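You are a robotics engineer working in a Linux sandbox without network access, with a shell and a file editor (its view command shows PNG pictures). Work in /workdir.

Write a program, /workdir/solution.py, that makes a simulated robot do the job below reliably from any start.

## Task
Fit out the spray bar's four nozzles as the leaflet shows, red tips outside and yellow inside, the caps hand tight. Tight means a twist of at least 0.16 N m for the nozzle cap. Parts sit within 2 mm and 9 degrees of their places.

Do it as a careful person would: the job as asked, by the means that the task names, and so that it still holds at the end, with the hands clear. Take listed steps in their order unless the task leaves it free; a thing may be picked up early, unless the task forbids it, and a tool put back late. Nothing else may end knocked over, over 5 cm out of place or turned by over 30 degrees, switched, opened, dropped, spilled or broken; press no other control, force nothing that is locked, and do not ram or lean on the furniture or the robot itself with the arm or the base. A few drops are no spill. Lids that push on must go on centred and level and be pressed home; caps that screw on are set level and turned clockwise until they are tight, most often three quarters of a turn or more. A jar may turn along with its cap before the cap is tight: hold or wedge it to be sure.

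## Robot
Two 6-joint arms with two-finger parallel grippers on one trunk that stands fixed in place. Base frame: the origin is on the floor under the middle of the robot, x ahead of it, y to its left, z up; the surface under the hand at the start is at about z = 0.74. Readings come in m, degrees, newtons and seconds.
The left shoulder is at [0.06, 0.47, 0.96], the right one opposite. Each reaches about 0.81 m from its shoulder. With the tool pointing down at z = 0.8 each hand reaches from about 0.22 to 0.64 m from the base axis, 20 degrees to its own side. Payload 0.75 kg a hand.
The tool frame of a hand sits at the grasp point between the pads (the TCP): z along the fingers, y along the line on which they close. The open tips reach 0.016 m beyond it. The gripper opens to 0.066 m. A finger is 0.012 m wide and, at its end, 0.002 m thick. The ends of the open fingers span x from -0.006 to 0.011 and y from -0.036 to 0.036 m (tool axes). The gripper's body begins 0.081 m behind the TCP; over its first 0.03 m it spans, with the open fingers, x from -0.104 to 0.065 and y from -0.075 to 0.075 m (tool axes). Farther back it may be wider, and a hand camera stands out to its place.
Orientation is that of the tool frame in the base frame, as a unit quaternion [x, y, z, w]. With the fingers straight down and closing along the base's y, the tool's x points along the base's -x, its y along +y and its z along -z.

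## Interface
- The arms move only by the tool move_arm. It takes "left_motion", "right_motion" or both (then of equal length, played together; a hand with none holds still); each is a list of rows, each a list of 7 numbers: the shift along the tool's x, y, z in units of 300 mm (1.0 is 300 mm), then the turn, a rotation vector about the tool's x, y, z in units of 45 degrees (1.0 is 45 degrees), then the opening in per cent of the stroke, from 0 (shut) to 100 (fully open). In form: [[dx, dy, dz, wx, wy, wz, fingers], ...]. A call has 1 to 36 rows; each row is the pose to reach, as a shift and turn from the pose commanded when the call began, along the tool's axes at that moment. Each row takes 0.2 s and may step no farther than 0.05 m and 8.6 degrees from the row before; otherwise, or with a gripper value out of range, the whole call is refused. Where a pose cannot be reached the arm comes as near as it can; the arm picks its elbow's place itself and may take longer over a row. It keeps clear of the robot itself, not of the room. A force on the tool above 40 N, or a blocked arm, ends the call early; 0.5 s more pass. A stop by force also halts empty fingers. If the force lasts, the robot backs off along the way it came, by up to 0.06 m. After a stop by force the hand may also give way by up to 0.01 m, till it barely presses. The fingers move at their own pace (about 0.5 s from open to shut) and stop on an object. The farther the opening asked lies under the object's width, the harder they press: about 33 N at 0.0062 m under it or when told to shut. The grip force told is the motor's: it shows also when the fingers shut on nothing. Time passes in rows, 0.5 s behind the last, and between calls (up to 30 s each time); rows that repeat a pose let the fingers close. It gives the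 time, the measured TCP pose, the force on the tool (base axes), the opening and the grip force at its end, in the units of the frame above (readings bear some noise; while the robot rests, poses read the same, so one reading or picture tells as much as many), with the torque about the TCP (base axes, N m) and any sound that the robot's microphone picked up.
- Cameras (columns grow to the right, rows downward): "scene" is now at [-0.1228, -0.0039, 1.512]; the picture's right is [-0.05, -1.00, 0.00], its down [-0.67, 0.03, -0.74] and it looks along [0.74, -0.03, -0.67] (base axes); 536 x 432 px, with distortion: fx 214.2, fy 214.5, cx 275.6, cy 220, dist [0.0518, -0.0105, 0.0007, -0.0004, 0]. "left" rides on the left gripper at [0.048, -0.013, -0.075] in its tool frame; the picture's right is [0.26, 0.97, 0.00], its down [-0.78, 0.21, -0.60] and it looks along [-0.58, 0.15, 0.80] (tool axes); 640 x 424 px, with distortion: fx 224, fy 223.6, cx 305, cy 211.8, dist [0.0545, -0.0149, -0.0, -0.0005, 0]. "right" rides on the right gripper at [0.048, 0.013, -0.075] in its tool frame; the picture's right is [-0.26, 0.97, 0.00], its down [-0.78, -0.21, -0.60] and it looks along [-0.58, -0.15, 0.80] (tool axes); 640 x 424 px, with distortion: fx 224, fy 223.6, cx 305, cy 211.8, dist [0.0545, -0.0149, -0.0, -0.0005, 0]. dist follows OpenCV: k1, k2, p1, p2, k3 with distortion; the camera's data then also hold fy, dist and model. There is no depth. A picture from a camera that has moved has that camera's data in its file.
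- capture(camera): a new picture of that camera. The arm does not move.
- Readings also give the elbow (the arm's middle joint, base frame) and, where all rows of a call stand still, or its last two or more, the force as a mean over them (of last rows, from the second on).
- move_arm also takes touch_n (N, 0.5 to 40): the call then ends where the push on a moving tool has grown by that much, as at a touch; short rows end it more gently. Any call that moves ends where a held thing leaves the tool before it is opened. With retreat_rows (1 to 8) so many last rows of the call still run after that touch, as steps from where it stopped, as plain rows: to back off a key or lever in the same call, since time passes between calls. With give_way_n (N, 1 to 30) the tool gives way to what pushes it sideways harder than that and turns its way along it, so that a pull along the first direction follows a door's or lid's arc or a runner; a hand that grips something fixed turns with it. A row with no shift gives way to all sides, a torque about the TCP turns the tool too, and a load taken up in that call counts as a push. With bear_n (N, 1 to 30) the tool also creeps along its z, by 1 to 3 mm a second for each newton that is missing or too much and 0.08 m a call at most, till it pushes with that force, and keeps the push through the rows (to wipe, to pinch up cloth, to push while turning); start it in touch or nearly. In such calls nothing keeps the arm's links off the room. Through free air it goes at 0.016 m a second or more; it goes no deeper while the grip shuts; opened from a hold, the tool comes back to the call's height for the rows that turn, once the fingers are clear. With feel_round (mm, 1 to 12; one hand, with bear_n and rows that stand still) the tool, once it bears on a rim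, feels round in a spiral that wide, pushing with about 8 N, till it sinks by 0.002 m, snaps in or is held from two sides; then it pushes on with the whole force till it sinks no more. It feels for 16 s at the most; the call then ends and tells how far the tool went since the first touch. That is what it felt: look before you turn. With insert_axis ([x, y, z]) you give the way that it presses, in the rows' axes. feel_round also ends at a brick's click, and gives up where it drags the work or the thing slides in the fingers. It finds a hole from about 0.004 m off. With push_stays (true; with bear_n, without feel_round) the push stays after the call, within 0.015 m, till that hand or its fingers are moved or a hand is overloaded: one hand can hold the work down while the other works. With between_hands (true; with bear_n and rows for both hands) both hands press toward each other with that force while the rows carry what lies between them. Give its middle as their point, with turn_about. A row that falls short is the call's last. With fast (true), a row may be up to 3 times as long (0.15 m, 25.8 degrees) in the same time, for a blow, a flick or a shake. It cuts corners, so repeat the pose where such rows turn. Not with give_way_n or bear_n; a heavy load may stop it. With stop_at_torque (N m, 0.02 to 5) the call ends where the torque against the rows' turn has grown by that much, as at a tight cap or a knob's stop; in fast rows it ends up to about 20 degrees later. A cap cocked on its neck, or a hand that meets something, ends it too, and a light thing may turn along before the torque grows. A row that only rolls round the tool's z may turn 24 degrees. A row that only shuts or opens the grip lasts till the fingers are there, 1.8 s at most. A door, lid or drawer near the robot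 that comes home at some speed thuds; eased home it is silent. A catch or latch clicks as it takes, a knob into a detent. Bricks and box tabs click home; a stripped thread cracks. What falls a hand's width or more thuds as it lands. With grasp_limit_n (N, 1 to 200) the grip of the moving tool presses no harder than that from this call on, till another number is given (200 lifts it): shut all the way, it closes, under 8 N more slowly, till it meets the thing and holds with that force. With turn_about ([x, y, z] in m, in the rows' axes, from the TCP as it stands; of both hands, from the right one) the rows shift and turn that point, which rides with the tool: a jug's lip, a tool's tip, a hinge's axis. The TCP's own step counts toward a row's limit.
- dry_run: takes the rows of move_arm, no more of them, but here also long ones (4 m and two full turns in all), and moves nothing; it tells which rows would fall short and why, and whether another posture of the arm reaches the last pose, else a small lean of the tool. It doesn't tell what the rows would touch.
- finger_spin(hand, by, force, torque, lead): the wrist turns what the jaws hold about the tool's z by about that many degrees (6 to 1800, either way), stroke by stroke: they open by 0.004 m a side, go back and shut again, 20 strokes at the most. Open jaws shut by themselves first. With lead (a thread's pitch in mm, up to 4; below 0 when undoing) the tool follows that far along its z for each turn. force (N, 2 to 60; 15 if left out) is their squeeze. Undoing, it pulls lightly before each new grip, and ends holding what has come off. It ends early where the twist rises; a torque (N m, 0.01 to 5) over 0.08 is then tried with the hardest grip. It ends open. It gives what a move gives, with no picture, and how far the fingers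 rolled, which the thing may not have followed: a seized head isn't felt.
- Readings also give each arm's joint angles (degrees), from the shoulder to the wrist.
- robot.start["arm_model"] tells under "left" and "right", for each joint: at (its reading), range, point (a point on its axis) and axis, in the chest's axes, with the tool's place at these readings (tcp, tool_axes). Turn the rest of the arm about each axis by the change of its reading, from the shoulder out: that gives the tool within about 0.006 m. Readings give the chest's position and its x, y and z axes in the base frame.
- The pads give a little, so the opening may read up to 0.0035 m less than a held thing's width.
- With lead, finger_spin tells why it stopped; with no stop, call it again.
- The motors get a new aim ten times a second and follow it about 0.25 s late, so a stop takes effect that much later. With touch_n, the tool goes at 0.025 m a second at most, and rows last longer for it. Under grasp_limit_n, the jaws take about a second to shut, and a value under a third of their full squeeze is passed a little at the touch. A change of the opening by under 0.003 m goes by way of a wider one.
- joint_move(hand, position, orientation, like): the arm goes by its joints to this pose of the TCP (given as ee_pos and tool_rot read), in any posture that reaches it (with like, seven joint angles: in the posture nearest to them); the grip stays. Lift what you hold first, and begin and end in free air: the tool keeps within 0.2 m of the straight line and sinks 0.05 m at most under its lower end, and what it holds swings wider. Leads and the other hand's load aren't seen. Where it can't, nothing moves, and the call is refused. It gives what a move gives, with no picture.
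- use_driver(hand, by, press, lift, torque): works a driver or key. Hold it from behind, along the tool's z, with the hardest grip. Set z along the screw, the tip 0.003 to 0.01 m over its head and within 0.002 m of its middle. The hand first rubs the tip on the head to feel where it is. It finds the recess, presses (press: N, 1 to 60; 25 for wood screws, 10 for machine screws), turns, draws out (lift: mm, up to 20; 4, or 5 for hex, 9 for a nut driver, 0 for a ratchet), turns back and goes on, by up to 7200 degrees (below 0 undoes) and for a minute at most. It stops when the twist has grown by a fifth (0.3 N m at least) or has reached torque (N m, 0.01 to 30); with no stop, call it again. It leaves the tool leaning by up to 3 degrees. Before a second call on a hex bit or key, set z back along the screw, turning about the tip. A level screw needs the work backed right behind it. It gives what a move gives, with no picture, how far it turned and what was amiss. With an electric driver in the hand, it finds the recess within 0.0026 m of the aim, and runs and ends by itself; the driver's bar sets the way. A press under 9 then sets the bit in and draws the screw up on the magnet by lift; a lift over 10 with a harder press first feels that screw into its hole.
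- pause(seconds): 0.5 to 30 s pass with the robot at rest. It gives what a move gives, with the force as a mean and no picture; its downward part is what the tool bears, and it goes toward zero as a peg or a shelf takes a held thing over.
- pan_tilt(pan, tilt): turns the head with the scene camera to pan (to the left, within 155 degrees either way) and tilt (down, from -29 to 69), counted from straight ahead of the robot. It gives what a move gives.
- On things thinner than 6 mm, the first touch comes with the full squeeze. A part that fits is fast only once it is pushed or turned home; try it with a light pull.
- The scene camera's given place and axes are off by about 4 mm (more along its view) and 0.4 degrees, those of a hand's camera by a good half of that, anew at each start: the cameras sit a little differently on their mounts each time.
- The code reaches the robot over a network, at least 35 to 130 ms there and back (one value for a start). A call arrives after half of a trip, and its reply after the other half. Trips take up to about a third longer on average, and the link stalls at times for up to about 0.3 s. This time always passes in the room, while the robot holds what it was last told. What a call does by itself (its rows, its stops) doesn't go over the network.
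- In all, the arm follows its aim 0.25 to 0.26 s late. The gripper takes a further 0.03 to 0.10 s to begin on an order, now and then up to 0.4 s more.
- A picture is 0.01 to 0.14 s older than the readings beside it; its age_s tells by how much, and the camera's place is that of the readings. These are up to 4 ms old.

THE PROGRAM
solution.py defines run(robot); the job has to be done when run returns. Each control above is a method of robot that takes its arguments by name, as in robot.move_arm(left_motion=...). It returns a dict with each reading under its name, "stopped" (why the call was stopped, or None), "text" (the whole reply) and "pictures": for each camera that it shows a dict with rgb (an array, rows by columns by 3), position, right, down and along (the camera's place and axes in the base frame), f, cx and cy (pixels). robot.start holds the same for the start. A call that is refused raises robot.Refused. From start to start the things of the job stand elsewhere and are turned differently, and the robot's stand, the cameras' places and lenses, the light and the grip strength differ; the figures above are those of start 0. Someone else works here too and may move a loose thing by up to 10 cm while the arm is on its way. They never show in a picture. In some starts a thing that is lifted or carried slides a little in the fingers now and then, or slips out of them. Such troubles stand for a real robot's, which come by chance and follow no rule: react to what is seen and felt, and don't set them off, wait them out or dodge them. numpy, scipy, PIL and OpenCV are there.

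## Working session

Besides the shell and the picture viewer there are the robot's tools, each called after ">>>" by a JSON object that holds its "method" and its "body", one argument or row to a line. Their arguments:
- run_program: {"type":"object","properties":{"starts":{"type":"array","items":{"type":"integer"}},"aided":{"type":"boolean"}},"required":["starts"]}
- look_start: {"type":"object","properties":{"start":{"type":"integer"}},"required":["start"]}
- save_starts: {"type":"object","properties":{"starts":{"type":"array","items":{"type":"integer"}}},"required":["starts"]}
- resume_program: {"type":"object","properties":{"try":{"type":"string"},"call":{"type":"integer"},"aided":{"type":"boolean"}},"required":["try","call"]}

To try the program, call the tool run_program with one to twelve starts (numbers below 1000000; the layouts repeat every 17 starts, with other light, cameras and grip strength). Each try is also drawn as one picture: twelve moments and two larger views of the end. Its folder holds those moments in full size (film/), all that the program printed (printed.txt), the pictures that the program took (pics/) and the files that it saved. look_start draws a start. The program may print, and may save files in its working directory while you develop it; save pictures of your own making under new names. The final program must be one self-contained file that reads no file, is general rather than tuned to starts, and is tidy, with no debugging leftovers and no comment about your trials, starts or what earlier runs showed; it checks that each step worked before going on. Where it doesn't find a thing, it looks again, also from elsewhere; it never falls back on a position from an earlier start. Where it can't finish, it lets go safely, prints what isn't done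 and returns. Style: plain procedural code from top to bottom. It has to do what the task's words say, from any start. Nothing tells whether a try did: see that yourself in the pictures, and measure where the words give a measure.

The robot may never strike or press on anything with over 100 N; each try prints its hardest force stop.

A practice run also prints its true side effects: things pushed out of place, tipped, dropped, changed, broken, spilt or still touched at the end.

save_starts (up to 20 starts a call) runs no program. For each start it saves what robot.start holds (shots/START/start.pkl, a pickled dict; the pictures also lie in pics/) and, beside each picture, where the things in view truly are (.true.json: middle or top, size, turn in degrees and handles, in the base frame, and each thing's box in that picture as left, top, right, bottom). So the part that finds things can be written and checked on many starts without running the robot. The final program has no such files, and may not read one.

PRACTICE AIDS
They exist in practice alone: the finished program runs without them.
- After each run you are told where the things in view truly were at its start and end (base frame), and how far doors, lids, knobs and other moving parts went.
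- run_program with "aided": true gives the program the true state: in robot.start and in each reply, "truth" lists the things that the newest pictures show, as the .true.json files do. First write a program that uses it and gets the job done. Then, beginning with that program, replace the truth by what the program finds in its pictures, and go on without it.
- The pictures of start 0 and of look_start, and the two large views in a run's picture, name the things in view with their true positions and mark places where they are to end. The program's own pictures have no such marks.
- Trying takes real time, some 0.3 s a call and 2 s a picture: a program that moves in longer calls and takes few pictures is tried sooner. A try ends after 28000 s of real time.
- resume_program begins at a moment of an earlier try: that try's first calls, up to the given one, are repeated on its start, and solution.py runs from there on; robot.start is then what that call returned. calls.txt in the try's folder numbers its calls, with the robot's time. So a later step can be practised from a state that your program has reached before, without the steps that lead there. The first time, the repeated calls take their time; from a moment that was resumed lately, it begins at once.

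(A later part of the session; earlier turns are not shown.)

>>> {"method": "run_program", "body": {
  "starts": [205,228,250,236,257,237,234,225,239,247],
  "aided": true
}}

```text
start 205: the program ran to its end; ended at 1776 s after 869 calls; force stops 0; side effects: none; picture: runs/038_start205/film.png
truly, at the start (base frame, m): nozzle strainer middle [0.434, -0.001, 0.766], turned 14.0 degrees; swirl core middle [0.366, -0.222, 0.758], turned -47.0 degrees; red spray tip middle [0.34, -0.02, 0.761], turned -149.0 degrees; nozzle strainer middle [0.31, 0.162, 0.766], turned 49.0 degrees; swirl core middle [0.414, 0.238, 0.758], turned -151.0 degrees; yellow spray tip middle [0.324, -0.344, 0.761], turned -37.0 degrees; nozzle strainer middle [0.365, 0.049, 0.766], turned -90.0 degrees; swirl core middle [0.445, -0.152, 0.758], turned 135.0 degrees; yellow spray tip middle [0.483, 0.076, 0.761], turned 2.0 degrees; nozzle strainer middle [0.479, 0.015, 0.766], turned -99.0 degrees; swirl core middle [0.314, 0.021, 0.758], turned 7.0 degrees; red spray tip middle [0.398, -0.276, 0.761], turned -86.0 degrees; nozzle cap middle [0.386, -0.059, 0.763], turned 132.0 degrees; nozzle cap middle [0.377, -0.131, 0.763], turned 100.0 degrees; nozzle cap middle [0.507, -0.382, 0.749], turned 143.0 degrees; nozzle cap middle [0.294, -0.14, 0.757], turned 40.0 degrees
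truly, at the end (base frame, m): yellow spray tip middle [0.53, -0.084, 0.811], turned 120.0 degrees; yellow spray tip middle [0.531, 0.005, 0.811], turned -30.0 degrees; red spray tip middle [0.53, -0.174, 0.811], turned 118.0 degrees; nozzle cap middle [0.53, 0.096, 0.803], turned 143.0 degrees; nozzle cap middle [0.53, 0.006, 0.803], turned 76.0 degrees; nozzle cap middle [0.53, -0.174, 0.803], turned 66.0 degrees; nozzle cap middle [0.53, -0.084, 0.803], turned -25.0 degrees; spark plug packet middle [0.43, -0.525, 0.75], turned -6.0 degrees; service kit box left front ear middle [0.376, -0.63, 0.741], turned to -0.0 degrees (shut 90.0, open 0.0); blue spray tip middle [0.44, -0.284, 0.761], turned -90.0 degrees; service kit box left side middle [0.463, -0.63, 0.741], turned to 0.0 degrees (shut 90.0, open 0.0); fuel filter packet middle [0.55, -0.525, 0.75], turned -85.0 degrees; service kit box left back ear middle [0.548, -0.63, 0.741], turned to 0.0 degrees (shut 90.0, open 0.0); service kit box wall top middle [0.351, -0.75, 0.741], turned to -0.0 degrees (shut 90.0, open 0.0); service kit box inner wall middle [0.325, -0.75, 0.741], turned to -0.0 degrees (shut 90.0, open 0.0); service kit box front wall middle [0.378, -0.75, 0.741], turned to -0.0 degrees (shut 90.0, open 0.0)
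truly, parts that move: service kit box left front ear turns from 90 (shut) to 0 (open) degrees: -0 at the start, -0 to -0 on the way, -0 at the end; service kit box left side turns from 90 (shut) to 0 (open) degrees: 0 at the start, 0 to 0 on the way, 0 at the end; service kit box left back ear turns from 90 (shut) to 0 (open) degrees: 0 at the start, 0 to 0 on the way, 0 at the end; service kit box wall top turns from 90 (shut) to 0 (open) degrees: -0 at the start, -0 to -0 on the way, -0 at the end; service kit box inner wall turns from 90 (shut) to 0 (open) degrees: -0 at the start, -0 to -0 on the way, -0 at the end; service kit box front wall turns from 90 (shut) to 0 (open) degrees: -0 at the start, -0 to -0 on the way, -0 at the end
All four nozzles are fitted out, and their caps are tight.

start 228: the program ran to its end; ended at 2011 s after 1067 calls; force stops 0; side effects: none; picture: runs/038_start228/film.png
truly, at the start (base frame, m): nozzle strainer middle [0.48, 0.346, 0.752], turned 98.0 degrees; swirl core middle [0.42, 0.011, 0.758], turned 33.0 degrees; red spray tip middle [0.37, -0.09, 0.761], turned 18.0 degrees; nozzle strainer middle [0.371, 0.149, 0.766], turned 126.0 degrees; swirl core middle [0.501, 0.035, 0.758], turned 11.0 degrees; nozzle strainer middle [0.398, 0.309, 0.766], turned 160.0 degrees; swirl core middle [0.544, 0.326, 0.758], turned -88.0 degrees; yellow spray tip middle [0.384, -0.026, 0.761], turned -114.0 degrees; nozzle strainer middle [0.532, 0.193, 0.766], turned 164.0 degrees; swirl core middle [0.338, 0.232, 0.744], turned 26.0 degrees; red spray tip middle [0.375, 0.085, 0.761], turned 48.0 degrees; nozzle cap middle [0.515, -0.334, 0.749], turned -174.0 degrees; nozzle cap middle [0.579,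 -0.209, 0.763], turned -114.0 degrees; nozzle cap middle [0.435, -0.059, 0.763], turned -154.0 degrees; nozzle cap middle [0.418, -0.286, 0.763], turned 91.0 degrees; blue spray tip middle [0.49, -0.05, 0.761], turned -90.0 degrees
truly, at the end (base frame, m): red spray tip middle [0.587, -0.124, 0.813], turned -30.0 degrees; yellow spray tip middle [0.587, -0.035, 0.813], turned 57.0 degrees; yellow spray tip middle [0.587, 0.056, 0.813], turned -33.0 degrees; nozzle cap middle [0.586, -0.124, 0.805], turned 125.0 degrees; nozzle cap middle [0.586, 0.056, 0.805], turned -172.0 degrees; nozzle cap middle [0.586, 0.146, 0.805], turned 168.0 degrees; nozzle cap middle [0.586, -0.034, 0.805], turned -80.0 degrees; spark plug packet middle [0.48, -0.475, 0.75], turned -6.0 degrees; service kit box left front ear middle [0.426, -0.58, 0.741], turned to -0.0 degrees (shut 90.0, open 0.0); service kit box left side middle [0.513, -0.58, 0.741], turned to 0.0 degrees (shut 90.0, open 0.0); service kit box inner wall middle [0.375, -0.7, 0.741], turned to -0.0 degrees (shut 90.0, open 0.0); service kit box wall top middle [0.401, -0.7, 0.741], turned to -0.0 degrees (shut 90.0, open 0.0); service kit box front wall middle [0.428, -0.7, 0.741], turned to -0.0 degrees (shut 90.0, open 0.0); fuel filter packet middle [0.6, -0.475, 0.75], turned -85.0 degrees; service kit box left back ear middle [0.598, -0.58, 0.741], turned to 0.0 degrees (shut 90.0, open 0.0); service kit box middle [0.513, -0.7, 0.741], turned -90.0 degrees
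truly, parts that move: service kit box left front ear turns from 90 (shut) to 0 (open) degrees: -0 at the start, -0 to -0 on the way, -0 at the end; service kit box left side turns from 90 (shut) to 0 (open) degrees: 0 at the start, 0 to 0 on the way, 0 at the end; service kit box inner wall turns from 90 (shut) to 0 (open) degrees: -0 at the start, -0 to -0 on the way, -0 at the end; service kit box wall top turns from 90 (shut) to 0 (open) degrees: -0 at the start, -0 to -0 on the way, -0 at the end; service kit box left back ear turns from 90 (shut) to 0 (open) degrees: 0 at the start, 0 to 0 on the way, 0 at the end; service kit box front wall turns from 90 (shut) to 0 (open) degrees: -0 at the start, -0 to -0 on the way, -0 at the end; service kit box left lid wing turns from 90 (shut) to 0 (open) degrees: 0 at the start, 0 to 0 on the way, 0 at the end
Looking again, as the fingers missed a core.
All four nozzles are fitted out, and their caps are tight.

start 250: the program ran to its end; ended at 2253 s after 1096 calls; force stops 0; side effects: none; picture: runs/038_start250/film.png
truly, at the start (base frame, m): nozzle strainer middle [0.433, 0.165, 0.766], turned 62.0 degrees; swirl core middle [0.261, -0.166, 0.758], turned 124.0 degrees; red spray tip middle [0.264, -0.364, 0.748], turned -162.0 degrees; nozzle strainer middle [0.425, -0.002, 0.766], turned -32.0 degrees; swirl core middle [0.379, 0.35, 0.744], turned 1.0 degrees; nozzle strainer middle [0.354, 0.311, 0.766], turned -93.0 degrees; swirl core middle [0.292, 0.044, 0.758], turned -136.0 degrees; yellow spray tip middle [0.338, -0.226, 0.761], turned -174.0 degrees; nozzle strainer middle [0.48, 0.257, 0.766], turned 116.0 degrees; swirl core middle [0.369, 0.15, 0.758], turned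 -96.0 degrees; red spray tip middle [0.428, 0.052, 0.761], turned 171.0 degrees; nozzle cap middle [0.292, -0.036, 0.763], turned 89.0 degrees; nozzle cap middle [0.271, -0.243, 0.763], turned 103.0 degrees; nozzle cap middle [0.328, -0.359, 0.749], turned 149.0 degrees; nozzle cap middle [0.322, -0.093, 0.763], turned 75.0 degrees; blue spray tip middle [0.39, -0.05, 0.761], turned -90.0 degrees
truly, at the end (base frame, m): red spray tip middle [0.48, -0.124, 0.811], turned 58.0 degrees; yellow spray tip middle [0.48, -0.034, 0.811], turned 116.0 degrees; yellow spray tip middle [0.48, 0.056, 0.811], turned -65.0 degrees; nozzle cap middle [0.48, 0.146, 0.803], turned 92.0 degrees; nozzle cap middle [0.48, -0.034, 0.803], turned -83.0 degrees; nozzle cap middle [0.48, -0.124, 0.803], turned 26.0 degrees; nozzle cap middle [0.48, 0.056, 0.803], turned 90.0 degrees; spark plug packet middle [0.38, -0.475, 0.75], turned -6.0 degrees; service kit box left front ear middle [0.326, -0.58, 0.741], turned to -0.0 degrees (shut 90.0, open 0.0); service kit box left side middle [0.414, -0.58, 0.741], turned to 0.0 degrees (shut 90.0, open 0.0); fuel filter packet middle [0.5, -0.475, 0.75], turned -85.0 degrees; service kit box left back ear middle [0.498, -0.58, 0.741], turned to 0.0 degrees (shut 90.0, open 0.0); service kit box front wall middle [0.328, -0.7, 0.741], turned to -0.0 degrees (shut 90.0, open 0.0); service kit box wall top middle [0.301, -0.7, 0.741], turned to -0.0 degrees (shut 90.0, open 0.0); service kit box inner wall middle [0.275, -0.7, 0.741], turned to -0.0 degrees (shut 90.0, open 0.0); service kit box middle [0.414, -0.7, 0.741], turned -90.0 degrees
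truly, parts that move: service kit box left front ear turns from 90 (shut) to 0 (open) degrees: -0 at the start, -0 to -0 on the way, -0 at the end; service kit box left side turns from 90 (shut) to 0 (open) degrees: 0 at the start, 0 to 0 on the way, 0 at the end; service kit box left back ear turns from 90 (shut) to 0 (open) degrees: 0 at the start, 0 to 0 on the way, 0 at the end; service kit box front wall turns from 90 (shut) to 0 (open) degrees: -0 at the start, -0 to -0 on the way, -0 at the end; service kit box left lid wing turns from 90 (shut) to 0 (open) degrees: 0 at the start, 0 to 0 on the way, 0 at the end; service kit box wall top turns from 90 (shut) to 0 (open) degrees: -0 at the start, -0 to -0 on the way, -0 at the end; service kit box inner wall turns from 90 (shut) to 0 (open) degrees: -0 at the start, -0 to -0 on the way, -0 at the end; service kit box back wall turns from 90 (shut) to 0 (open) degrees: -0 at the start, -0 to -0 on the way, -0 at the end
Looking again, as a strainer is not where it was.
Looking again, as a strainer is not where it was.
Looking again, as the robot reports: stopped in row 24 (left hand): the held thing left the tool; the commanded pose is now the measured one.
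All four nozzles are fitted out, and their caps are tight.

start 236: the program ran to its end; ended at 2314 s after 1122 calls; force stops 0; side effects: none; picture: runs/038_start236/film.png
truly, at the start (base frame, m): nozzle strainer middle [0.409, 0.276, 0.766], turned 98.0 degrees; swirl core middle [0.482, -0.086, 0.758], turned 171.0 degrees; red spray tip middle [0.423, 0.144, 0.761], turned -37.0 degrees; nozzle strainer middle [0.481, 0.298, 0.752], turned 120.0 degrees; swirl core middle [0.3, 0.034, 0.747], turned -87.0 degrees; yellow spray tip middle [0.286, -0.167, 0.748], turned 60.0 degrees; nozzle strainer middle [0.332, 0.254, 0.766], turned 92.0 degrees; swirl core middle [0.402, -0.135, 0.758], turned 51.0 degrees; yellow spray tip middle [0.325, 0.083, 0.761], turned 83.0 degrees; nozzle strainer middle [0.45, 0.238, 0.766], turned 39.0 degrees; swirl core middle [0.378, 0.067, 0.758], turned -45.0 degrees; red spray tip middle [0.309, -0.113, 0.761], turned 9.0 degrees; nozzle cap middle [0.466, -0.039, 0.763], turned 177.0 degrees; nozzle cap middle [0.359, -0.221, 0.763], turned -23.0 degrees; nozzle cap middle [0.293, -0.24, 0.756], turned -110.0 degrees; nozzle cap middle [0.483, -0.41, 0.749], turned 89.0 degrees
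truly, at the end (base frame, m): yellow spray tip middle [0.529, -0.084, 0.811], turned -64.0 degrees; yellow spray tip middle [0.529, 0.006, 0.811], turned 150.0 degrees; red spray tip middle [0.529, -0.174, 0.811], turned 91.0 degrees; nozzle cap middle [0.53, 0.096, 0.803], turned 132.0 degrees; nozzle cap middle [0.53, 0.006, 0.803], turned 144.0 degrees; nozzle cap middle [0.53, -0.084, 0.803], turned -125.0 degrees; nozzle cap middle [0.53, -0.174, 0.803], turned 37.0 degrees; spark plug packet middle [0.43, -0.525, 0.75], turned -6.0 degrees; service kit box left front ear middle [0.376, -0.63, 0.741], turned to -0.0 degrees (shut 90.0, open 0.0); service kit box left side middle [0.463, -0.63, 0.741], turned to 0.0 degrees (shut 90.0, open 0.0); blue spray tip middle [0.44, -0.284, 0.761], turned -90.0 degrees; fuel filter packet middle [0.55, -0.525, 0.75], turned -85.0 degrees; service kit box left back ear middle [0.548, -0.63, 0.741], turned to 0.0 degrees (shut 90.0, open 0.0); service kit box inner wall middle [0.325, -0.75, 0.741], turned to -0.0 degrees (shut 90.0, open 0.0); service kit box wall top middle [0.351, -0.75, 0.741], turned to -0.0 degrees (shut 90.0, open 0.0); service kit box front wall middle [0.378, -0.75, 0.741], turned to -0.0 degrees (shut 90.0, open 0.0)
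truly, parts that move: service kit box left front ear turns from 90 (shut) to 0 (open) degrees: -0 at the start, -0 to -0 on the way, -0 at the end; service kit box left side turns from 90 (shut) to 0 (open) degrees: 0 at the start, 0 to 0 on the way, 0 at the end; service kit box left back ear turns from 90 (shut) to 0 (open) degrees: 0 at the start, 0 to 0 on the way, 0 at the end; service kit box inner wall turns from 90 (shut) to 0 (open) degrees: -0 at the start, -0 to -0 on the way, -0 at the end; service kit box left lid wing turns from 90 (shut) to 0 (open) degrees: 0 at the start, 0 to 0 on the way, 0 at the end; service kit box front wall turns from 90 (shut) to 0 (open) degrees: -0 at the start, -0 to -0 on the way, -0 at the end; service kit box wall top turns from 90 (shut) to 0 (open) degrees: -0 at the start, -0 to -0 on the way, -0 at the end; service kit box back wall turns from 90 (shut) to 0 (open) degrees: -0 at the start, -0 to -0 on the way, -0 at the end
Looking again, as a strainer is not where it was.
Looking again, as the robot reports: stopped in row 24 (left hand): the held thing left the tool; the commanded pose is now the measured one.
All four nozzles are fitted out, and their caps are tight.

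start 257: the program ran to its end; ended at 2153 s after 1041 calls; force stops 0; side effects: none; picture: runs/038_start257/film.png
truly, at the start (base frame, m): nozzle strainer middle [0.386, 0.069, 0.766], turned -115.0 degrees; swirl core middle [0.445, 0.143, 0.758], turned -147.0 degrees; red spray tip middle [0.486, 0.185, 0.761], turned -174.0 degrees; nozzle strainer middle [0.334, 0.21, 0.752], turned -7.0 degrees; swirl core middle [0.525, 0.249, 0.758], turned 103.0 degrees; yellow spray tip middle [0.485, -0.135, 0.761], turned 20.0 degrees; nozzle strainer middle [0.395, 0.338, 0.752], turned 166.0 degrees; swirl core middle [0.371, 0.176, 0.758], turned -99.0 degrees; yellow spray tip middle [0.395, 0.021, 0.761], turned 104.0 degrees; nozzle strainer middle [0.472, 0.286, 0.766], turned 47.0 degrees; red spray tip middle [0.333, -0.308, 0.747], turned 45.0 degrees; nozzle cap middle [0.546, -0.333, 0.749], turned -96.0 degrees; nozzle cap middle [0.534, -0.108, 0.763], turned 104.0 degrees; nozzle cap middle [0.49, -0.358, 0.749], turned 54.0 degrees; nozzle cap middle [0.545, -0.244, 0.763], turned 168.0 degrees; blue spray tip middle [0.49, -0.05, 0.761], turned -90.0 degrees
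truly, at the end (base frame, m): red spray tip middle [0.579, 0.143, 0.811], turned -93.0 degrees; nozzle cap middle [0.578, -0.036, 0.803], turned -158.0 degrees; nozzle cap middle [0.58, 0.144, 0.803], turned 169.0 degrees; nozzle cap middle [0.577, -0.126, 0.803], turned 176.0 degrees; nozzle cap middle [0.579, 0.054, 0.803], turned -147.0 degrees; spark plug packet middle [0.48, -0.475, 0.75], turned -6.0 degrees; service kit box left front ear middle [0.426, -0.58, 0.741], turned to -0.0 degrees (shut 90.0, open 0.0); service kit box left side middle [0.513, -0.58, 0.741], turned to 0.0 degrees (shut 90.0, open 0.0); service kit box inner wall middle [0.375, -0.7, 0.741], turned to -0.0 degrees (shut 90.0, open 0.0); service kit box wall top middle [0.401, -0.7, 0.741], turned to -0.0 degrees (shut 90.0, open 0.0); service kit box front wall middle [0.428, -0.7, 0.741], turned to -0.0 degrees (shut 90.0, open 0.0); fuel filter packet middle [0.6, -0.475, 0.75], turned -85.0 degrees; blue spray tip middle [0.487, -0.235, 0.761], turned -90.0 degrees; service kit box left back ear middle [0.598, -0.58, 0.741], turned to 0.0 degrees (shut 90.0, open 0.0); service kit box middle [0.513, -0.7, 0.741], turned -90.0 degrees; service kit box back wall middle [0.599, -0.7, 0.741], turned to -0.0 degrees (shut 90.0, open 0.0)
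truly, parts that move: service kit box left front ear turns from 90 (shut) to 0 (open) degrees: -0 at the start, -0 to -0 on the way, -0 at the end; service kit box left side turns from 90 (shut) to 0 (open) degrees: 0 at the start, 0 to 0 on the way, 0 at the end; service kit box inner wall turns from 90 (shut) to 0 (open) degrees: -0 at the start, -0 to -0 on the way, -0 at the end; service kit box wall top turns from 90 (shut) to 0 (open) degrees: -0 at the start, -0 to -0 on the way, -0 at the end; service kit box front wall turns from 90 (shut) to 0 (open) degrees: -0 at the start, -0 to -0 on the way, -0 at the end; service kit box left back ear turns from 90 (shut) to 0 (open) degrees: 0 at the start, 0 to 0 on the way, 0 at the end; service kit box left lid wing turns from 90 (shut) to 0 (open) degrees: 0 at the start, 0 to 0 on the way, 0 at the end; service kit box back wall turns from 90 (shut) to 0 (open) degrees: -0 at the start, -0 to -0 on the way, -0 at the end
Looking again, as the robot reports: stopped in row 24 (right hand): the held thing left the tool; the commanded pose is now the measured one.
All four nozzles are fitted out, and their caps are tight.

start 237: the program ran to its end; ended at 2440 s after 1213 calls; force stops 0; side effects: none; picture: runs/038_start237/film.png
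truly, at the start (base frame, m): nozzle strainer middle [0.403, -0.222, 0.766], turned -172.0 degrees; swirl core middle [0.443, 0.003, 0.758], turned -54.0 degrees; red spray tip middle [0.562, -0.371, 0.748], turned -171.0 degrees; nozzle strainer middle [0.512, -0.009, 0.766], turned -2.0 degrees; swirl core middle [0.347, 0.079, 0.747], turned -29.0 degrees; yellow spray tip middle [0.441, -0.322, 0.761], turned -172.0 degrees; nozzle strainer middle [0.337, -0.045, 0.752], turned -52.0 degrees; swirl core middle [0.553, 0.245, 0.758], turned 14.0 degrees; yellow spray tip middle [0.525, 0.039, 0.761], turned 141.0 degrees; swirl core middle [0.381, 0.263, 0.758], turned -18.0 degrees; red spray tip middle [0.588, -0.249, 0.761], turned 97.0 degrees; nozzle cap middle [0.471, -0.416, 0.749], turned 124.0 degrees; nozzle cap middle [0.466, 0.131, 0.763], turned -127.0 degrees; nozzle cap middle [0.394, 0.041, 0.763], turned 35.0 degrees; nozzle cap middle [0.472, -0.057, 0.763], turned -169.0 degrees; blue spray tip middle [0.49, -0.284, 0.761], turned -90.0 degrees
truly, at the end (base frame, m): nozzle cap middle [0.58, -0.174, 0.803], turned -38.0 degrees; nozzle cap middle [0.58, 0.096, 0.803], turned -69.0 degrees; nozzle cap middle [0.58, 0.006, 0.803], turned -44.0 degrees; nozzle cap middle [0.58, -0.084, 0.803], turned 169.0 degrees; spark plug packet middle [0.48, -0.525, 0.75], turned -6.0 degrees; service kit box left front ear middle [0.426, -0.63, 0.741], turned to -0.0 degrees (shut 90.0, open 0.0); service kit box left side middle [0.513, -0.63, 0.741], turned to 0.0 degrees (shut 90.0, open 0.0); fuel filter packet middle [0.6, -0.525, 0.75], turned -85.0 degrees; service kit box inner wall middle [0.375, -0.75, 0.741], turned to -0.0 degrees (shut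 90.0, open 0.0); service kit box wall top middle [0.401, -0.75, 0.741], turned to -0.0 degrees (shut 90.0, open 0.0); service kit box front wall middle [0.428, -0.75, 0.741], turned to -0.0 degrees (shut 90.0, open 0.0); service kit box left back ear middle [0.598, -0.63, 0.741], turned to 0.0 degrees (shut 90.0, open 0.0); service kit box middle [0.513, -0.75, 0.741], turned -90.0 degrees; service kit box back wall middle [0.599, -0.75, 0.741], turned to -0.0 degrees (shut 90.0, open 0.0); service kit box left lid wing middle [0.681, -0.641, 0.741], turned to 0.0 degrees (shut 90.0, open 0.0)
truly, parts that move: service kit box left front ear turns from 90 (shut) to 0 (open) degrees: -0 at the start, -0 to -0 on the way, -0 at the end; service kit box left side turns from 90 (shut) to 0 (open) degrees: 0 at the start, 0 to 0 on the way, 0 at the end; service kit box left back ear turns from 90 (shut) to 0 (open) degrees: 0 at the start, 0 to 0 on the way, 0 at the end; service kit box inner wall turns from 90 (shut) to 0 (open) degrees: -0 at the start, -0 to -0 on the way, -0 at the end; service kit box wall top turns from 90 (shut) to 0 (open) degrees: -0 at the start, -0 to -0 on the way, -0 at the end; service kit box front wall turns from 90 (shut) to 0 (open) degrees: -0 at the start, -0 to -0 on the way, -0 at the end; service kit box back wall turns from 90 (shut) to 0 (open) degrees: -0 at the start, -0 to -0 on the way, -0 at the end; service kit box left lid wing turns from 90 (shut) to 0 (open) degrees: 0 at the start, 0 to 0 on the way, 0 at the end
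Looking again, as the fingers missed a red.
Looking again, as a red is not where it was.
Looking again, as the bar is not where it was.
All four nozzles are fitted out, and their caps are tight.

start 234: the program ran to its end; ended at 1755 s after 861 calls; force stops 0; side effects: none; picture: runs/038_start234/film.png
truly, at the start (base frame, m): nozzle strainer middle [0.386, 0.312, 0.766], turned 90.0 degrees; swirl core middle [0.401, -0.118, 0.758], turned 89.0 degrees; red spray tip middle [0.425, 0.201, 0.761], turned 8.0 degrees; nozzle strainer middle [0.543, -0.135, 0.766], turned 51.0 degrees; swirl core middle [0.363, 0.114, 0.758], turned -174.0 degrees; yellow spray tip middle [0.394, 0.01, 0.761], turned -136.0 degrees; nozzle strainer middle [0.364, -0.039, 0.766], turned -46.0 degrees; yellow spray tip middle [0.543, 0.146, 0.761], turned 80.0 degrees; nozzle strainer middle [0.363, 0.048, 0.766], turned -105.0 degrees; swirl core middle [0.514, 0.301, 0.758], turned 166.0 degrees; red spray tip middle [0.534, -0.288, 0.761], turned 115.0 degrees; nozzle cap middle [0.379, -0.275, 0.763], turned 6.0 degrees; nozzle cap middle [0.462, -0.297, 0.763], turned 116.0 degrees; nozzle cap middle [0.48, -0.162, 0.763], turned 100.0 degrees; nozzle cap middle [0.562, -0.344, 0.749], turned -11.0 degrees; blue spray tip middle [0.49, -0.234, 0.761], turned -90.0 degrees
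truly, at the end (base frame, m): yellow spray tip middle [0.58, -0.034, 0.811], turned 122.0 degrees; yellow spray tip middle [0.58, 0.056, 0.811], turned 61.0 degrees; red spray tip middle [0.58, -0.124, 0.811], turned 90.0 degrees; nozzle cap middle [0.58, 0.056, 0.803], turned -136.0 degrees; nozzle cap middle [0.58, -0.034, 0.803], turned -99.0 degrees; nozzle cap middle [0.58, 0.146, 0.803], turned 75.0 degrees; nozzle cap middle [0.58, -0.124, 0.803], turned -68.0 degrees; spark plug packet middle [0.48, -0.475, 0.75], turned -6.0 degrees; service kit box left front ear middle [0.426, -0.58, 0.741], turned to -0.0 degrees (shut 90.0, open 0.0); service kit box left side middle [0.514, -0.58, 0.741], turned to 0.0 degrees (shut 90.0, open 0.0); service kit box inner wall middle [0.375, -0.7, 0.741], turned to -0.0 degrees (shut 90.0, open 0.0); service kit box wall top middle [0.401, -0.7, 0.741], turned to -0.0 degrees (shut 90.0, open 0.0); service kit box front wall middle [0.428, -0.7, 0.741], turned to -0.0 degrees (shut 90.0, open 0.0); fuel filter packet middle [0.6, -0.475, 0.75], turned -85.0 degrees; blue spray tip middle [0.49, -0.234, 0.761], turned -90.0 degrees; service kit box left back ear middle [0.598, -0.58, 0.741], turned to 0.0 degrees (shut 90.0, open 0.0)
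truly, parts that move: service kit box left front ear turns from 90 (shut) to 0 (open) degrees: -0 at the start, -0 to -0 on the way, -0 at the end; service kit box left side turns from 90 (shut) to 0 (open) degrees: 0 at the start, 0 to 0 on the way, 0 at the end; service kit box left back ear turns from 90 (shut) to 0 (open) degrees: 0 at the start, 0 to 0 on the way, 0 at the end; service kit box inner wall turns from 90 (shut) to 0 (open) degrees: -0 at the start, -0 to -0 on the way, -0 at the end; service kit box wall top turns from 90 (shut) to 0 (open) degrees: -0 at the start, -0 to -0 on the way, -0 at the end; service kit box front wall turns from 90 (shut) to 0 (open) degrees: -0 at the start, -0 to -0 on the way, -0 at the end
All four nozzles are fitted out, and their caps are tight.

start 225: the program ran to its end; ended at 1921 s after 922 calls; force stops 0; side effects: none; picture: runs/038_start225/film.png
truly, at the start (base frame, m): nozzle strainer middle [0.306, -0.089, 0.766], turned -142.0 degrees; swirl core middle [0.345, 0.064, 0.758], turned 93.0 degrees; red spray tip middle [0.431, -0.32, 0.748], turned -47.0 degrees; nozzle strainer middle [0.481, 0.364, 0.766], turned -127.0 degrees; yellow spray tip middle [0.421, -0.031, 0.761], turned -51.0 degrees; nozzle strainer middle [0.481, -0.067, 0.766], turned -111.0 degrees; swirl core middle [0.346, 0.406, 0.744], turned -118.0 degrees; yellow spray tip middle [0.323, 0.109, 0.761], turned -95.0 degrees; nozzle strainer middle [0.272, 0.227, 0.746], turned 84.0 degrees; swirl core middle [0.322, 0.322, 0.758], turned -109.0 degrees; nozzle cap middle [0.35, -0.279, 0.756], turned 157.0 degrees; nozzle cap middle [0.417, 0.118, 0.763], turned -95.0 degrees; nozzle cap middle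 [0.343, 0.004, 0.763], turned -3.0 degrees; nozzle cap middle [0.392, -0.175, 0.763], turned -56.0 degrees; blue spray tip middle [0.44, -0.184, 0.761], turned -90.0 degrees; blue spray tip middle [0.44, 0.0, 0.761], turned -90.0 degrees
truly, at the end (base frame, m): red spray tip middle [0.529, -0.074, 0.811], turned 3.0 degrees; yellow spray tip middle [0.53, 0.016, 0.811], turned -90.0 degrees; nozzle cap middle [0.53, -0.074, 0.803], turned -131.0 degrees; nozzle cap middle [0.53, 0.196, 0.803], turned -27.0 degrees; nozzle cap middle [0.53, 0.106, 0.803], turned -59.0 degrees; nozzle cap middle [0.53, 0.016, 0.803], turned 32.0 degrees; service kit box left front ear middle [0.376, -0.53, 0.741], turned to -0.0 degrees (shut 90.0, open 0.0); spark plug packet middle [0.43, -0.425, 0.75], turned -6.0 degrees; service kit box left side middle [0.464, -0.53, 0.741], turned to 0.0 degrees (shut 90.0, open 0.0); service kit box inner wall middle [0.325, -0.65, 0.741], turned to -0.0 degrees (shut 90.0, open 0.0); service kit box wall top middle [0.351, -0.65, 0.741], turned to -0.0 degrees (shut 90.0, open 0.0); service kit box front wall middle [0.378, -0.65, 0.741], turned to -0.0 degrees (shut 90.0, open 0.0); service kit box middle [0.464, -0.65, 0.741], turned -90.0 degrees; fuel filter packet middle [0.55, -0.425, 0.75], turned -85.0 degrees; service kit box left back ear middle [0.548, -0.53, 0.741], turned to 0.0 degrees (shut 90.0, open 0.0); service kit box back wall middle [0.549, -0.65, 0.741], turned to -0.0 degrees (shut 90.0, open 0.0)
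truly, parts that move: service kit box left front ear turns from 90 (shut) to 0 (open) degrees: -0 at the start, -0 to -0 on the way, -0 at the end; service kit box left side turns from 90 (shut) to 0 (open) degrees: 0 at the start, 0 to 0 on the way, 0 at the end; service kit box inner wall turns from 90 (shut) to 0 (open) degrees: -0 at the start, -0 to -0 on the way, -0 at the end; service kit box wall top turns from 90 (shut) to 0 (open) degrees: -0 at the start, -0 to -0 on the way, -0 at the end; service kit box front wall turns from 90 (shut) to 0 (open) degrees: -0 at the start, -0 to -0 on the way, -0 at the end; service kit box left back ear turns from 90 (shut) to 0 (open) degrees: 0 at the start, 0 to 0 on the way, 0 at the end; service kit box back wall turns from 90 (shut) to 0 (open) degrees: -0 at the start, -0 to -0 on the way, -0 at the end
All four nozzles are fitted out, and their caps are tight.

start 239: the program ran to its end; ended at 1767 s after 869 calls; force stops 0; side effects: none; picture: runs/038_start239/film.png
truly, at the start (base frame, m): nozzle strainer middle [0.434, -0.001, 0.766], turned 14.0 degrees; swirl core middle [0.366, -0.222, 0.758], turned -47.0 degrees; red spray tip middle [0.34, -0.02, 0.761], turned -149.0 degrees; nozzle strainer middle [0.31, 0.162, 0.766], turned 49.0 degrees; swirl core middle [0.414, 0.238, 0.758], turned -151.0 degrees; yellow spray tip middle [0.324, -0.344, 0.761], turned -37.0 degrees; nozzle strainer middle [0.365, 0.049, 0.766], turned -90.0 degrees; swirl core middle [0.445, -0.152, 0.758], turned 135.0 degrees; yellow spray tip middle [0.483, 0.076, 0.761], turned 2.0 degrees; nozzle strainer middle [0.479, 0.015, 0.766], turned -99.0 degrees; swirl core middle [0.314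, 0.021, 0.758], turned 7.0 degrees; red spray tip middle [0.398, -0.276, 0.761], turned -86.0 degrees; nozzle cap middle [0.386, -0.059, 0.763], turned 132.0 degrees; nozzle cap middle [0.377, -0.131, 0.763], turned 100.0 degrees; nozzle cap middle [0.507, -0.382, 0.749], turned 143.0 degrees; nozzle cap middle [0.294, -0.14, 0.757], turned 40.0 degrees
truly, at the end (base frame, m): yellow spray tip middle [0.53, -0.085, 0.811], turned 89.0 degrees; yellow spray tip middle [0.531, 0.005, 0.811], turned -39.0 degrees; red spray tip middle [0.53, -0.175, 0.811], turned -2.0 degrees; nozzle cap middle [0.53, 0.095, 0.803], turned 147.0 degrees; nozzle cap middle [0.53, 0.005, 0.803], turned 115.0 degrees; nozzle cap middle [0.53, -0.175, 0.803], turned -122.0 degrees; nozzle cap middle [0.53, -0.085, 0.803], turned -125.0 degrees; spark plug packet middle [0.43, -0.525, 0.75], turned -6.0 degrees; service kit box left front ear middle [0.376, -0.63, 0.741], turned to -0.0 degrees (shut 90.0, open 0.0); service kit box left side middle [0.463, -0.63, 0.741], turned to 0.0 degrees (shut 90.0, open 0.0); blue spray tip middle [0.44, -0.284, 0.761], turned -90.0 degrees; fuel filter packet middle [0.55, -0.525, 0.75], turned -85.0 degrees; service kit box left back ear middle [0.548, -0.63, 0.741], turned to 0.0 degrees (shut 90.0, open 0.0); service kit box wall top middle [0.351, -0.75, 0.741], turned to -0.0 degrees (shut 90.0, open 0.0); service kit box inner wall middle [0.325, -0.75, 0.741], turned to -0.0 degrees (shut 90.0, open 0.0); service kit box front wall middle [0.378, -0.75, 0.741], turned to -0.0 degrees (shut 90.0, open 0.0)
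truly, parts that move: service kit box left front ear turns from 90 (shut) to 0 (open) degrees: -0 at the start, -0 to -0 on the way, -0 at the end; service kit box left side turns from 90 (shut) to 0 (open) degrees: 0 at the start, 0 to 0 on the way, 0 at the end; service kit box left back ear turns from 90 (shut) to 0 (open) degrees: 0 at the start, 0 to 0 on the way, 0 at the end; service kit box wall top turns from 90 (shut) to 0 (open) degrees: -0 at the start, -0 to -0 on the way, -0 at the end; service kit box inner wall turns from 90 (shut) to 0 (open) degrees: -0 at the start, -0 to -0 on the way, -0 at the end; service kit box front wall turns from 90 (shut) to 0 (open) degrees: -0 at the start, -0 to -0 on the way, -0 at the end
All four nozzles are fitted out, and their caps are tight.

start 247: the program ran to its end; ended at 1851 s after 895 calls; force stops 0; side effects: none; picture: runs/038_start247/film.png
truly, at the start (base frame, m): nozzle strainer middle [0.56, 0.312, 0.766], turned 176.0 degrees; swirl core middle [0.421, 0.008, 0.758], turned -156.0 degrees; red spray tip middle [0.404, 0.043, 0.761], turned 95.0 degrees; nozzle strainer middle [0.38, 0.09, 0.766], turned 145.0 degrees; swirl core middle [0.532, 0.176, 0.758], turned 107.0 degrees; yellow spray tip middle [0.384, -0.364, 0.748], turned -60.0 degrees; nozzle strainer middle [0.344, 0.111, 0.752], turned -12.0 degrees; swirl core middle [0.414, -0.038, 0.758], turned 107.0 degrees; yellow spray tip middle [0.383, -0.264, 0.761], turned 5.0 degrees; nozzle strainer middle [0.455, 0.312, 0.766], turned 142.0 degrees; swirl core middle [0.367, 0.019, 0.758], turned -96.0 degrees; red spray tip middle [0.404, -0.086, 0.761], turned 50.0 degrees; nozzle cap middle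 [0.361, -0.061, 0.763], turned 162.0 degrees; nozzle cap middle [0.478, -0.361, 0.749], turned -2.0 degrees; nozzle cap middle [0.531, -0.28, 0.763], turned -160.0 degrees; nozzle cap middle [0.431, -0.281, 0.763], turned 165.0 degrees
truly, at the end (base frame, m): yellow spray tip middle [0.587, -0.034, 0.813], turned 87.0 degrees; yellow spray tip middle [0.586, 0.056, 0.813], turned 177.0 degrees; red spray tip middle [0.587, -0.124, 0.813], turned 91.0 degrees; nozzle cap middle [0.586, 0.146, 0.805], turned -117.0 degrees; nozzle cap middle [0.586, -0.124, 0.805], turned 121.0 degrees; nozzle cap middle [0.586, 0.056, 0.805], turned -169.0 degrees; nozzle cap middle [0.586, -0.034, 0.805], turned -80.0 degrees; spark plug packet middle [0.48, -0.475, 0.75], turned -6.0 degrees; service kit box left front ear middle [0.426, -0.58, 0.741], turned to -0.0 degrees (shut 90.0, open 0.0); service kit box left side middle [0.513, -0.58, 0.741], turned to 0.0 degrees (shut 90.0, open 0.0); service kit box inner wall middle [0.375, -0.7, 0.741], turned to -0.0 degrees (shut 90.0, open 0.0); service kit box wall top middle [0.401, -0.7, 0.741], turned to -0.0 degrees (shut 90.0, open 0.0); service kit box front wall middle [0.428, -0.7, 0.741], turned to -0.0 degrees (shut 90.0, open 0.0); fuel filter packet middle [0.6, -0.475, 0.75], turned -85.0 degrees; blue spray tip middle [0.49, -0.234, 0.761], turned -90.0 degrees; service kit box left back ear middle [0.598, -0.58, 0.741], turned to 0.0 degrees (shut 90.0, open 0.0)
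truly, parts that move: service kit box left front ear turns from 90 (shut) to 0 (open) degrees: -0 at the start, -0 to -0 on the way, -0 at the end; service kit box left side turns from 90 (shut) to 0 (open) degrees: 0 at the start, 0 to 0 on the way, 0 at the end; service kit box inner wall turns from 90 (shut) to 0 (open) degrees: -0 at the start, -0 to -0 on the way, -0 at the end; service kit box wall top turns from 90 (shut) to 0 (open) degrees: -0 at the start, -0 to -0 on the way, -0 at the end; service kit box front wall turns from 90 (shut) to 0 (open) degrees: -0 at the start, -0 to -0 on the way, -0 at the end; service kit box left back ear turns from 90 (shut) to 0 (open) degrees: 0 at the start, 0 to 0 on the way, 0 at the end
All four nozzles are fitted out, and their caps are tight.
```

```bash
cd /workdir; cat nt.sh; for s in 228 247; do echo == $s; grep -n "finished\|stopped\|STEP 1[2-5]\|TROUBLE\|  open" runs/038_start$s/notes.txt | tail -24 | cut -c1-170; done
```

```text
#!/bin/bash
# nt.sh run fromstep tostep [grep -v pattern]
awk -v a=$2 -v b=$3 '/^STEP/{s=$2} s>=a&&s<=b' /workdir/runs/*$1/notes.txt | grep -v "^ [ -][-0-9]\|^board\|^fingers\|^reset\|^  neck\|^calib${4:+\\|$4}" | sed 's/  */ /g; s/\[ /[/g; s/ \]/]/g; s/str [0-9,-]*,78[45] t[0-9] y[-0-9]*;\?//; s/\( t[0-9]*\) y[-0-9]*/\1/g; s/\(\.[0-9]\)[0-9]\([] ]\)/\1\2/g; s/; the commanded pose.*//' | cut -c1-150
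== 228
287:HINDRANCE stopped in row 8 (left hand): the torque grew by the amount asked; the commanded pose is now the measured one None
289:   stopped 220 T:red 580,146,811 t0 y155;cap 580,145,803 t0 y168
293:   finished 222 T:red 580,146,811 t0 y155;cap 580,145,803 t0 y168
294:STEP 13 cap 1 call 712 time 1242.9
317:  open 232 T:yel 580,55,811 t0 y-35;cap 580,56,808 t0 y-157
332:HINDRANCE stopped in row 5 (left hand): the torque grew by the amount asked; the commanded pose is now the measured one None
334:   stopped 236 T:yel 580,55,811 t0 y-33;cap 580,56,803 t0 y-172
338:HINDRANCE stopped in row 4 (left hand): the torque grew by the amount asked; the commanded pose is now the measured one None
340:   stopped 240 T:yel 579,56,811 t0 y-35;cap 580,55,803 t0 y-172
344:   finished 242 T:
345:STEP 14 cap 2 call 845 time 1527.6
360:  open 249 T:yel 580,-35,811 t0 y60;cap 580,-35,808 t0 y-80
378:HINDRANCE stopped in row 12 (right hand): the torque grew by the amount asked; the commanded pose is now the measured one None
380:   stopped 253 T:yel 581,-34,811 t0 y60;cap 580,-34,803 t0 y-80
384:HINDRANCE stopped in row 7 (right hand): the torque grew by the amount asked; the commanded pose is now the measured one None
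386:   stopped 257 T:yel 580,-35,811 t0 y59;cap 580,-35,803 t0 y-80
390:   finished 259 T:yel 580,-35,811 t0 y58;cap 580,-34,803 t0 y-80
391:STEP 15 cap 3 call 973 time 1788.8
404:  open 265 T:red 581,-124,811 t0 y-30;cap 580,-124,808 t0 y170
415:HINDRANCE stopped in row 24 (right hand): the torque grew by the amount asked; the commanded pose is now the measured one None
417:   stopped 269 T:red 580,-125,811 t0 y-30;cap 580,-124,803 t0 y173
421:HINDRANCE stopped in row 12 (right hand): the torque grew by the amount asked; the commanded pose is now the measured one None
423:   stopped 273 T:red 580,-125,811 t0 y-30;cap 580,-125,803 t0 y126
427:   finished 275 T:
== 247
236:HINDRANCE stopped in row 3 (left hand): the torque grew by the amount asked; the commanded pose is now the measured one None
238:   stopped 153 T:red 580,145,811 t0 y86;cap 580,145,803 t0 y-117
242:   finished 155 T:red 580,145,811 t0 y85;cap 580,145,803 t0 y-118
243:STEP 13 cap 1 call 524 time 1035.8
265:  open 164 T:yel 579,56,811 t0 y174;str 580,55,784 t0 y-30;cap 580,56,808 t0 y-155
281:HINDRANCE stopped in row 15 (left hand): the torque grew by the amount asked; the commanded pose is now the measured one None
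283:   stopped 168 T:yel 580,55,811 t0 y175;str 581,54,784 t0 y-29;cap 580,55,803 t0 y-169
287:HINDRANCE stopped in row 3 (left hand): the torque grew by the amount asked; the commanded pose is now the measured one None
289:   stopped 172 T:yel 580,55,811 t0 y175;str 581,55,784 t0 y-29;cap 580,56,803 t0 y-168
293:   finished 174 T:yel 586,55,813 t7 y175;str 584,54,785 t7 y-30;cap 586,55,805 t7 y-169
294:STEP 14 cap 2 call 655 time 1320.6
309:  open 181 T:yel 581,-35,811 t0 y93;str 581,-35,784 t0 y-28;cap 580,-35,808 t0 y-80
327:HINDRANCE stopped in row 12 (right hand): the torque grew by the amount asked; the commanded pose is now the measured one None
329:   stopped 185 T:yel 581,-35,811 t0 y86;str 580,-35,784 t0 y-28;cap 580,-34,803 t0 y-80
333:HINDRANCE stopped in row 3 (right hand): the torque grew by the amount asked; the commanded pose is now the measured one None
335:   stopped 189 T:yel 579,-35,811 t0 y86;str 580,-36,784 t0 y-28;cap 580,-35,803 t0 y-77
339:   finished 191 T:yel 579,-34,811 t0 y85;str 580,-35,784 t0 y-28;cap 580,-35,803 t0 y-80
340:STEP 15 cap 3 call 780 time 1582.8
362:  open 202 T:str 580,-124,784 t0 y142;red 581,-124,811 t0 y91;cap 580,-124,808 t0 y162
374:HINDRANCE stopped in row 14 (right hand): the torque grew by the amount asked; the commanded pose is now the measured one None
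376:   stopped 206 T:str 581,-125,784 t0 y143;red 581,-125,811 t0 y91;cap 580,-125,803 t0 y118
380:HINDRANCE stopped in row 3 (right hand): the torque grew by the amount asked; the commanded pose is now the measured one None
382:   stopped 210 T:str 580,-125,784 t0 y143;red 580,-125,811 t0 y91;cap 580,-125,803 t0 y121
386:   finished 212 T:str 584,-124,785 t7 y143;red 587,-124,813 t7 y91;cap 586,-124,805 t7 y121
```

```bash
cd /workdir && for s in 205 228 250 236 257 237 234 225 239 247; do echo == $s; grep -B1 "finished" runs/038_start$s/notes.txt | grep -v "^--" | sed 's/  */ /g; s/\[ /[/g; s/ \]/]/g; s/\(\.[0-9]\)[0-9]\([] ]\)/\1\2/g; s/\(str\|yel\|red\) [0-9,-]* t[0-9]* y[-0-9]*;\?//g' | paste - - | cut -c1-170; done
```

```text
== 205
 stroke left 60 -25 1221 [-1.6 -0.9 0.9] [3.3 6.2 -0.1] 29.6 0.4 [-8.4, 5.8, 2.1] 24.3	 finished 150 T:cap 530,95,803 t0 y143
 stroke left 45 -38 1347 [-1.5 0.7 -1.1] [-7.1 -14.4 7.0] 24.7 0.3 [-2.6, -3.7, 1.3] 20.4	 finished 167 T:cap 530,6,803 t0 y76
 stroke right 60 -25 1263 [-0.3 -1.5 -1.3] [0.2 -0.9 -1.9] 29.9 0.4 [-6.0, -7.1, 1.2] 25.1	 finished 190 T:cap 530,-84,803 t0 y-25
 stroke right 60 -25 1219 [-0.2 -0.4 -0.3] [0.3 -0.5 0.1] 30.0 0.3 [-4.0, -4.5, 0.8] 24.9	 finished 206 T:cap 530,-174,803 t0 y66
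== 228
 stroke left 60 -25 1220 [-0.8 -0.3 -2.0] [1.6 3.7 -1.4] 29.4 0.3 [-8.3, 3.9, 0.1] 17.8	 finished 222 T:cap 580,145,803 t0 y168
 stroke left 45 -38 1194 [-1.1 0.5 -2.5] [4.8 13.0 -1.5] 25.6 -0.1 [-16.2, 12.6, 7.1] 17.7	 finished 242 T:
 stroke right 40 -38 1210 [0.1 -0.5 -1.2] [0.1 -0.9 -1.7] 29.8 0.1 [-6.9, -7.9, 2.0] 19.7	 finished 259 T:cap 580,-34,803 t0 y-80
 stroke right 60 -32 1243 [-0.9 -1.0 -1.6] [-7.8 5.0 -0.4] 25.3 0.1 [-15.0, -11.0, 6.8] 18.4	 finished 275 T:
== 250
 stroke left 60 -25 1236 [0.7 -0.3 0.6] [1.6 1.7 -0.3] 29.6 0.2 [-4.6, 3.2, 0.3] 23.1	 finished 259 T:cap 480,146,803 t0 y92
 stroke left 60 -25 1229 [-2.7 -0.4 0.0] [2.5 1.8 -0.6] 29.5 0.2 [-7.1, 5.4, 1.6] 23.2	 finished 275 T:cap 480,56,803 t0 y90
 stroke right 60 -25 1195 [0.3 -1.4 -0.2] [3.2 -1.2 0.4] 29.6 0.3 [-3.5, -6.2, 1.7] 22.9	 finished 292 T:cap 480,-34,803 t0 y-83
 stroke right 60 -25 1199 [0.6 -1.1 -0.1] [0.7 0.4 0.4] 29.4 0.4 [-2.7, -4.3, 0.8] 22.6	 finished 309 T:cap 480,-124,803 t0 y26
== 236
 stroke left 60 -25 1199 [-0.6 -0.8 -0.2] [11.0 18.2 -3.3] 0.0 0.0 [-5.1, 8.0, -0.2] 21.4	 finished 229 T:cap 530,95,803 t0 y132
 stroke left 45 -38 1208 [-1.7 0.1 -0.1] [1.1 0.0 -1.1] 29.9 0.5 [-3.8, 0.7, 0.4] 22.4	 finished 245 T:cap 530,6,803 t0 y144
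 stroke right 60 -25 1198 [0.9 -2.5 -0.9] [0.4 -0.5 -0.5] 29.3 0.4 [-5.5, -7.8, 1.1] 23.4	 finished 268 T:cap 530,-84,803 t0 y-125
 stroke right 60 -25 1213 [-0.5 0.0 0.4] [1.3 -0.5 0.4] 30.1 0.3 [-6.1, -6.4, 2.1] 23.1	 finished 298 T:cap 530,-174,803 t0 y37
== 257
 stroke left 60 -25 1197 [-1.9 -1.2 -0.6] [0.5 2.1 -0.7] 29.6 0.4 [-8.3, 2.7, 0.3] 19.3	 finished 167 T:cap 580,146,803 t0 y169
 stroke left 40 -38 1204 [-1.4 0.1 -1.9] [3.6 10.7 -2.3] 27.7 0.0 [-16.2, 13.8, 6.3] 19.1	 finished 187 T:cap 586,54,805 t7 y-146
 stroke right 30 -38 1169 [-1.9 -0.0 -2.7] [-2.0 0.5 -2.3] 29.6 0.2 [-9.6, -9.0, 1.9] 17.3	 finished 204 T:cap 581,-35,803 t0 y-157
 stroke right 60 -38 1229 [-0.1 -0.0 0.1] [-0.4 -0.1 -0.0] 29.8 0.3 [-6.7, -7.4, 2.0] 19.0	 finished 255 T:cap 577,-126,803 t0 y176
== 237
 stroke left 50 -38 1201 [0.9 -0.2 0.7] [1.0 2.1 0.0] 29.6 0.4 [-8.8, 4.0, 1.3] 18.1	 finished 225 T:cap 580,96,803 t0 y-69
 stroke left 20 -38 1150 [-1.3 0.2 -1.4] [0.3 0.5 -2.0] 29.6 0.3 [-8.3, 4.6, 1.5] 19.2	 finished 242 T:cap 580,6,803 t0 y-44
 stroke right 50 -38 1217 [-0.6 -0.9 -0.7] [-0.0 -0.3 -0.5] 30.2 0.2 [-4.4, -7.0, 0.8] 19.5	 finished 259 T:cap 580,-84,803 t0 y169
 stroke right 60 -25 1194 [-0.4 -0.6 -0.7] [-2.4 2.5 -0.9] 29.6 0.4 [-7.4, -4.8, 1.0] 19.1	 finished 324 T:cap 580,-174,803 t0 y-38
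== 234
 stroke left 60 -25 1462 [-1.0 -0.9 1.3] [1.3 3.1 -0.2] 29.5 0.2 [-7.6, 3.4, 1.6] 17.9	 finished 144 T:cap 580,146,803 t0 y75
 stroke left 45 -38 1181 [-1.1 -0.4 -2.0] [0.4 2.9 -2.9] 29.8 0.1 [-8.0, 4.4, 1.4] 19.4	 finished 163 T:cap 580,56,803 t0 y-136
 stroke right 35 -38 1169 [-0.2 -1.6 -2.5] [-0.5 -0.6 -2.6] 29.5 0.2 [-7.5, -7.8, 1.5] 17.5	 finished 179 T:cor 580,-34,800 t0 y150;cap 581,-34,803 t0 y-99
 stroke right 60 -32 1254 [-1.1 -0.7 -0.8] [-1.2 0.5 -1.3] 29.5 0.4 [-6.6, -6.4, 1.8] 18.9	 finished 195 T:cap 580,-124,803 t0 y-68
== 225
 stroke left 60 -25 1278 [-0.8 -1.0 0.3] [1.2 1.5 -0.1] 30.1 0.3 [-5.5, 2.1, 0.4] 23.0	 finished 171 T:cor 530,196,800 t0 y-60;cap 530,196,803 t0 y-27
 stroke left 60 -25 1302 [-1.1 -0.2 -0.1] [0.9 0.3 -0.9] 29.8 0.1 [-7.3, 4.5, 0.7] 22.0	 finished 188 T:cap 530,106,803 t0 y-59
 stroke left 45 -38 1194 [-1.1 -0.1 -0.2] [0.0 0.4 -0.8] 30.1 0.2 [-7.6, 4.5, 1.6] 22.6	 finished 205 T:cor 530,16,800 t0 y7;cap 530,16,803 t0 y32
 stroke right 60 -25 1212 [0.1 -1.3 -0.8] [-1.2 1.2 -0.5] 29.8 0.2 [-5.8, -7.2, 0.7] 23.1	 finished 229 T:cap 530,-74,803 t0 y-131
== 239
 stroke left 60 -25 1215 [-1.2 -0.7 0.2] [1.5 1.2 -0.8] 30.0 0.2 [-8.8, 5.0, 1.4] 22.0	 finished 148 T:cap 530,95,803 t0 y147
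 stroke left 45 -38 1238 [-0.3 0.2 -1.5] [0.9 0.8 -2.6] 30.0 0.4 [-7.4, 3.0, 1.7] 21.5	 finished 164 T:cap 530,6,803 t0 y115
 stroke right 60 -25 1205 [-0.2 -1.6 -0.7] [-0.1 -1.9 -1.5] 29.2 0.3 [-5.0, -7.5, -1.5] 22.1	 finished 188 T:cap 530,-85,803 t0 y-125
 stroke right 60 -25 1241 [-0.3 0.0 0.0] [0.9 -1.8 -0.1] 30.0 0.3 [-4.8, -4.8, 0.1] 22.4	 finished 204 T:cap 530,-175,803 t0 y-122
== 247
 stroke left 60 -25 1243 [-1.4 -0.7 0.5] [1.7 1.0 -0.1] 30.0 0.2 [-8.1, 3.8, 1.4] 20.3	 finished 155 T:cap 580,145,803 t0 y-118
 stroke left 40 -38 1187 [-1.7 -0.7 -1.5] [4.7 10.3 -1.2] 27.6 0.1 [-14.3, 12.1, 4.9] 17.2	 finished 174 T:cap 586,55,805 t7 y-169
 stroke right 35 -38 1171 [0.1 -1.1 -1.5] [-0.9 -0.7 -1.6] 30.0 0.1 [-5.7, -5.2, 0.5] 19.9	 finished 191 T:cap 580,-35,803 t0 y-80
 stroke right 60 -32 1250 [0.0 -1.3 -1.2] [-6.9 7.1 0.4] 24.2 0.1 [-12.1, -6.9, 5.2] 18.4	 finished 212 T:cap 586,-124,805 t7 y121
```

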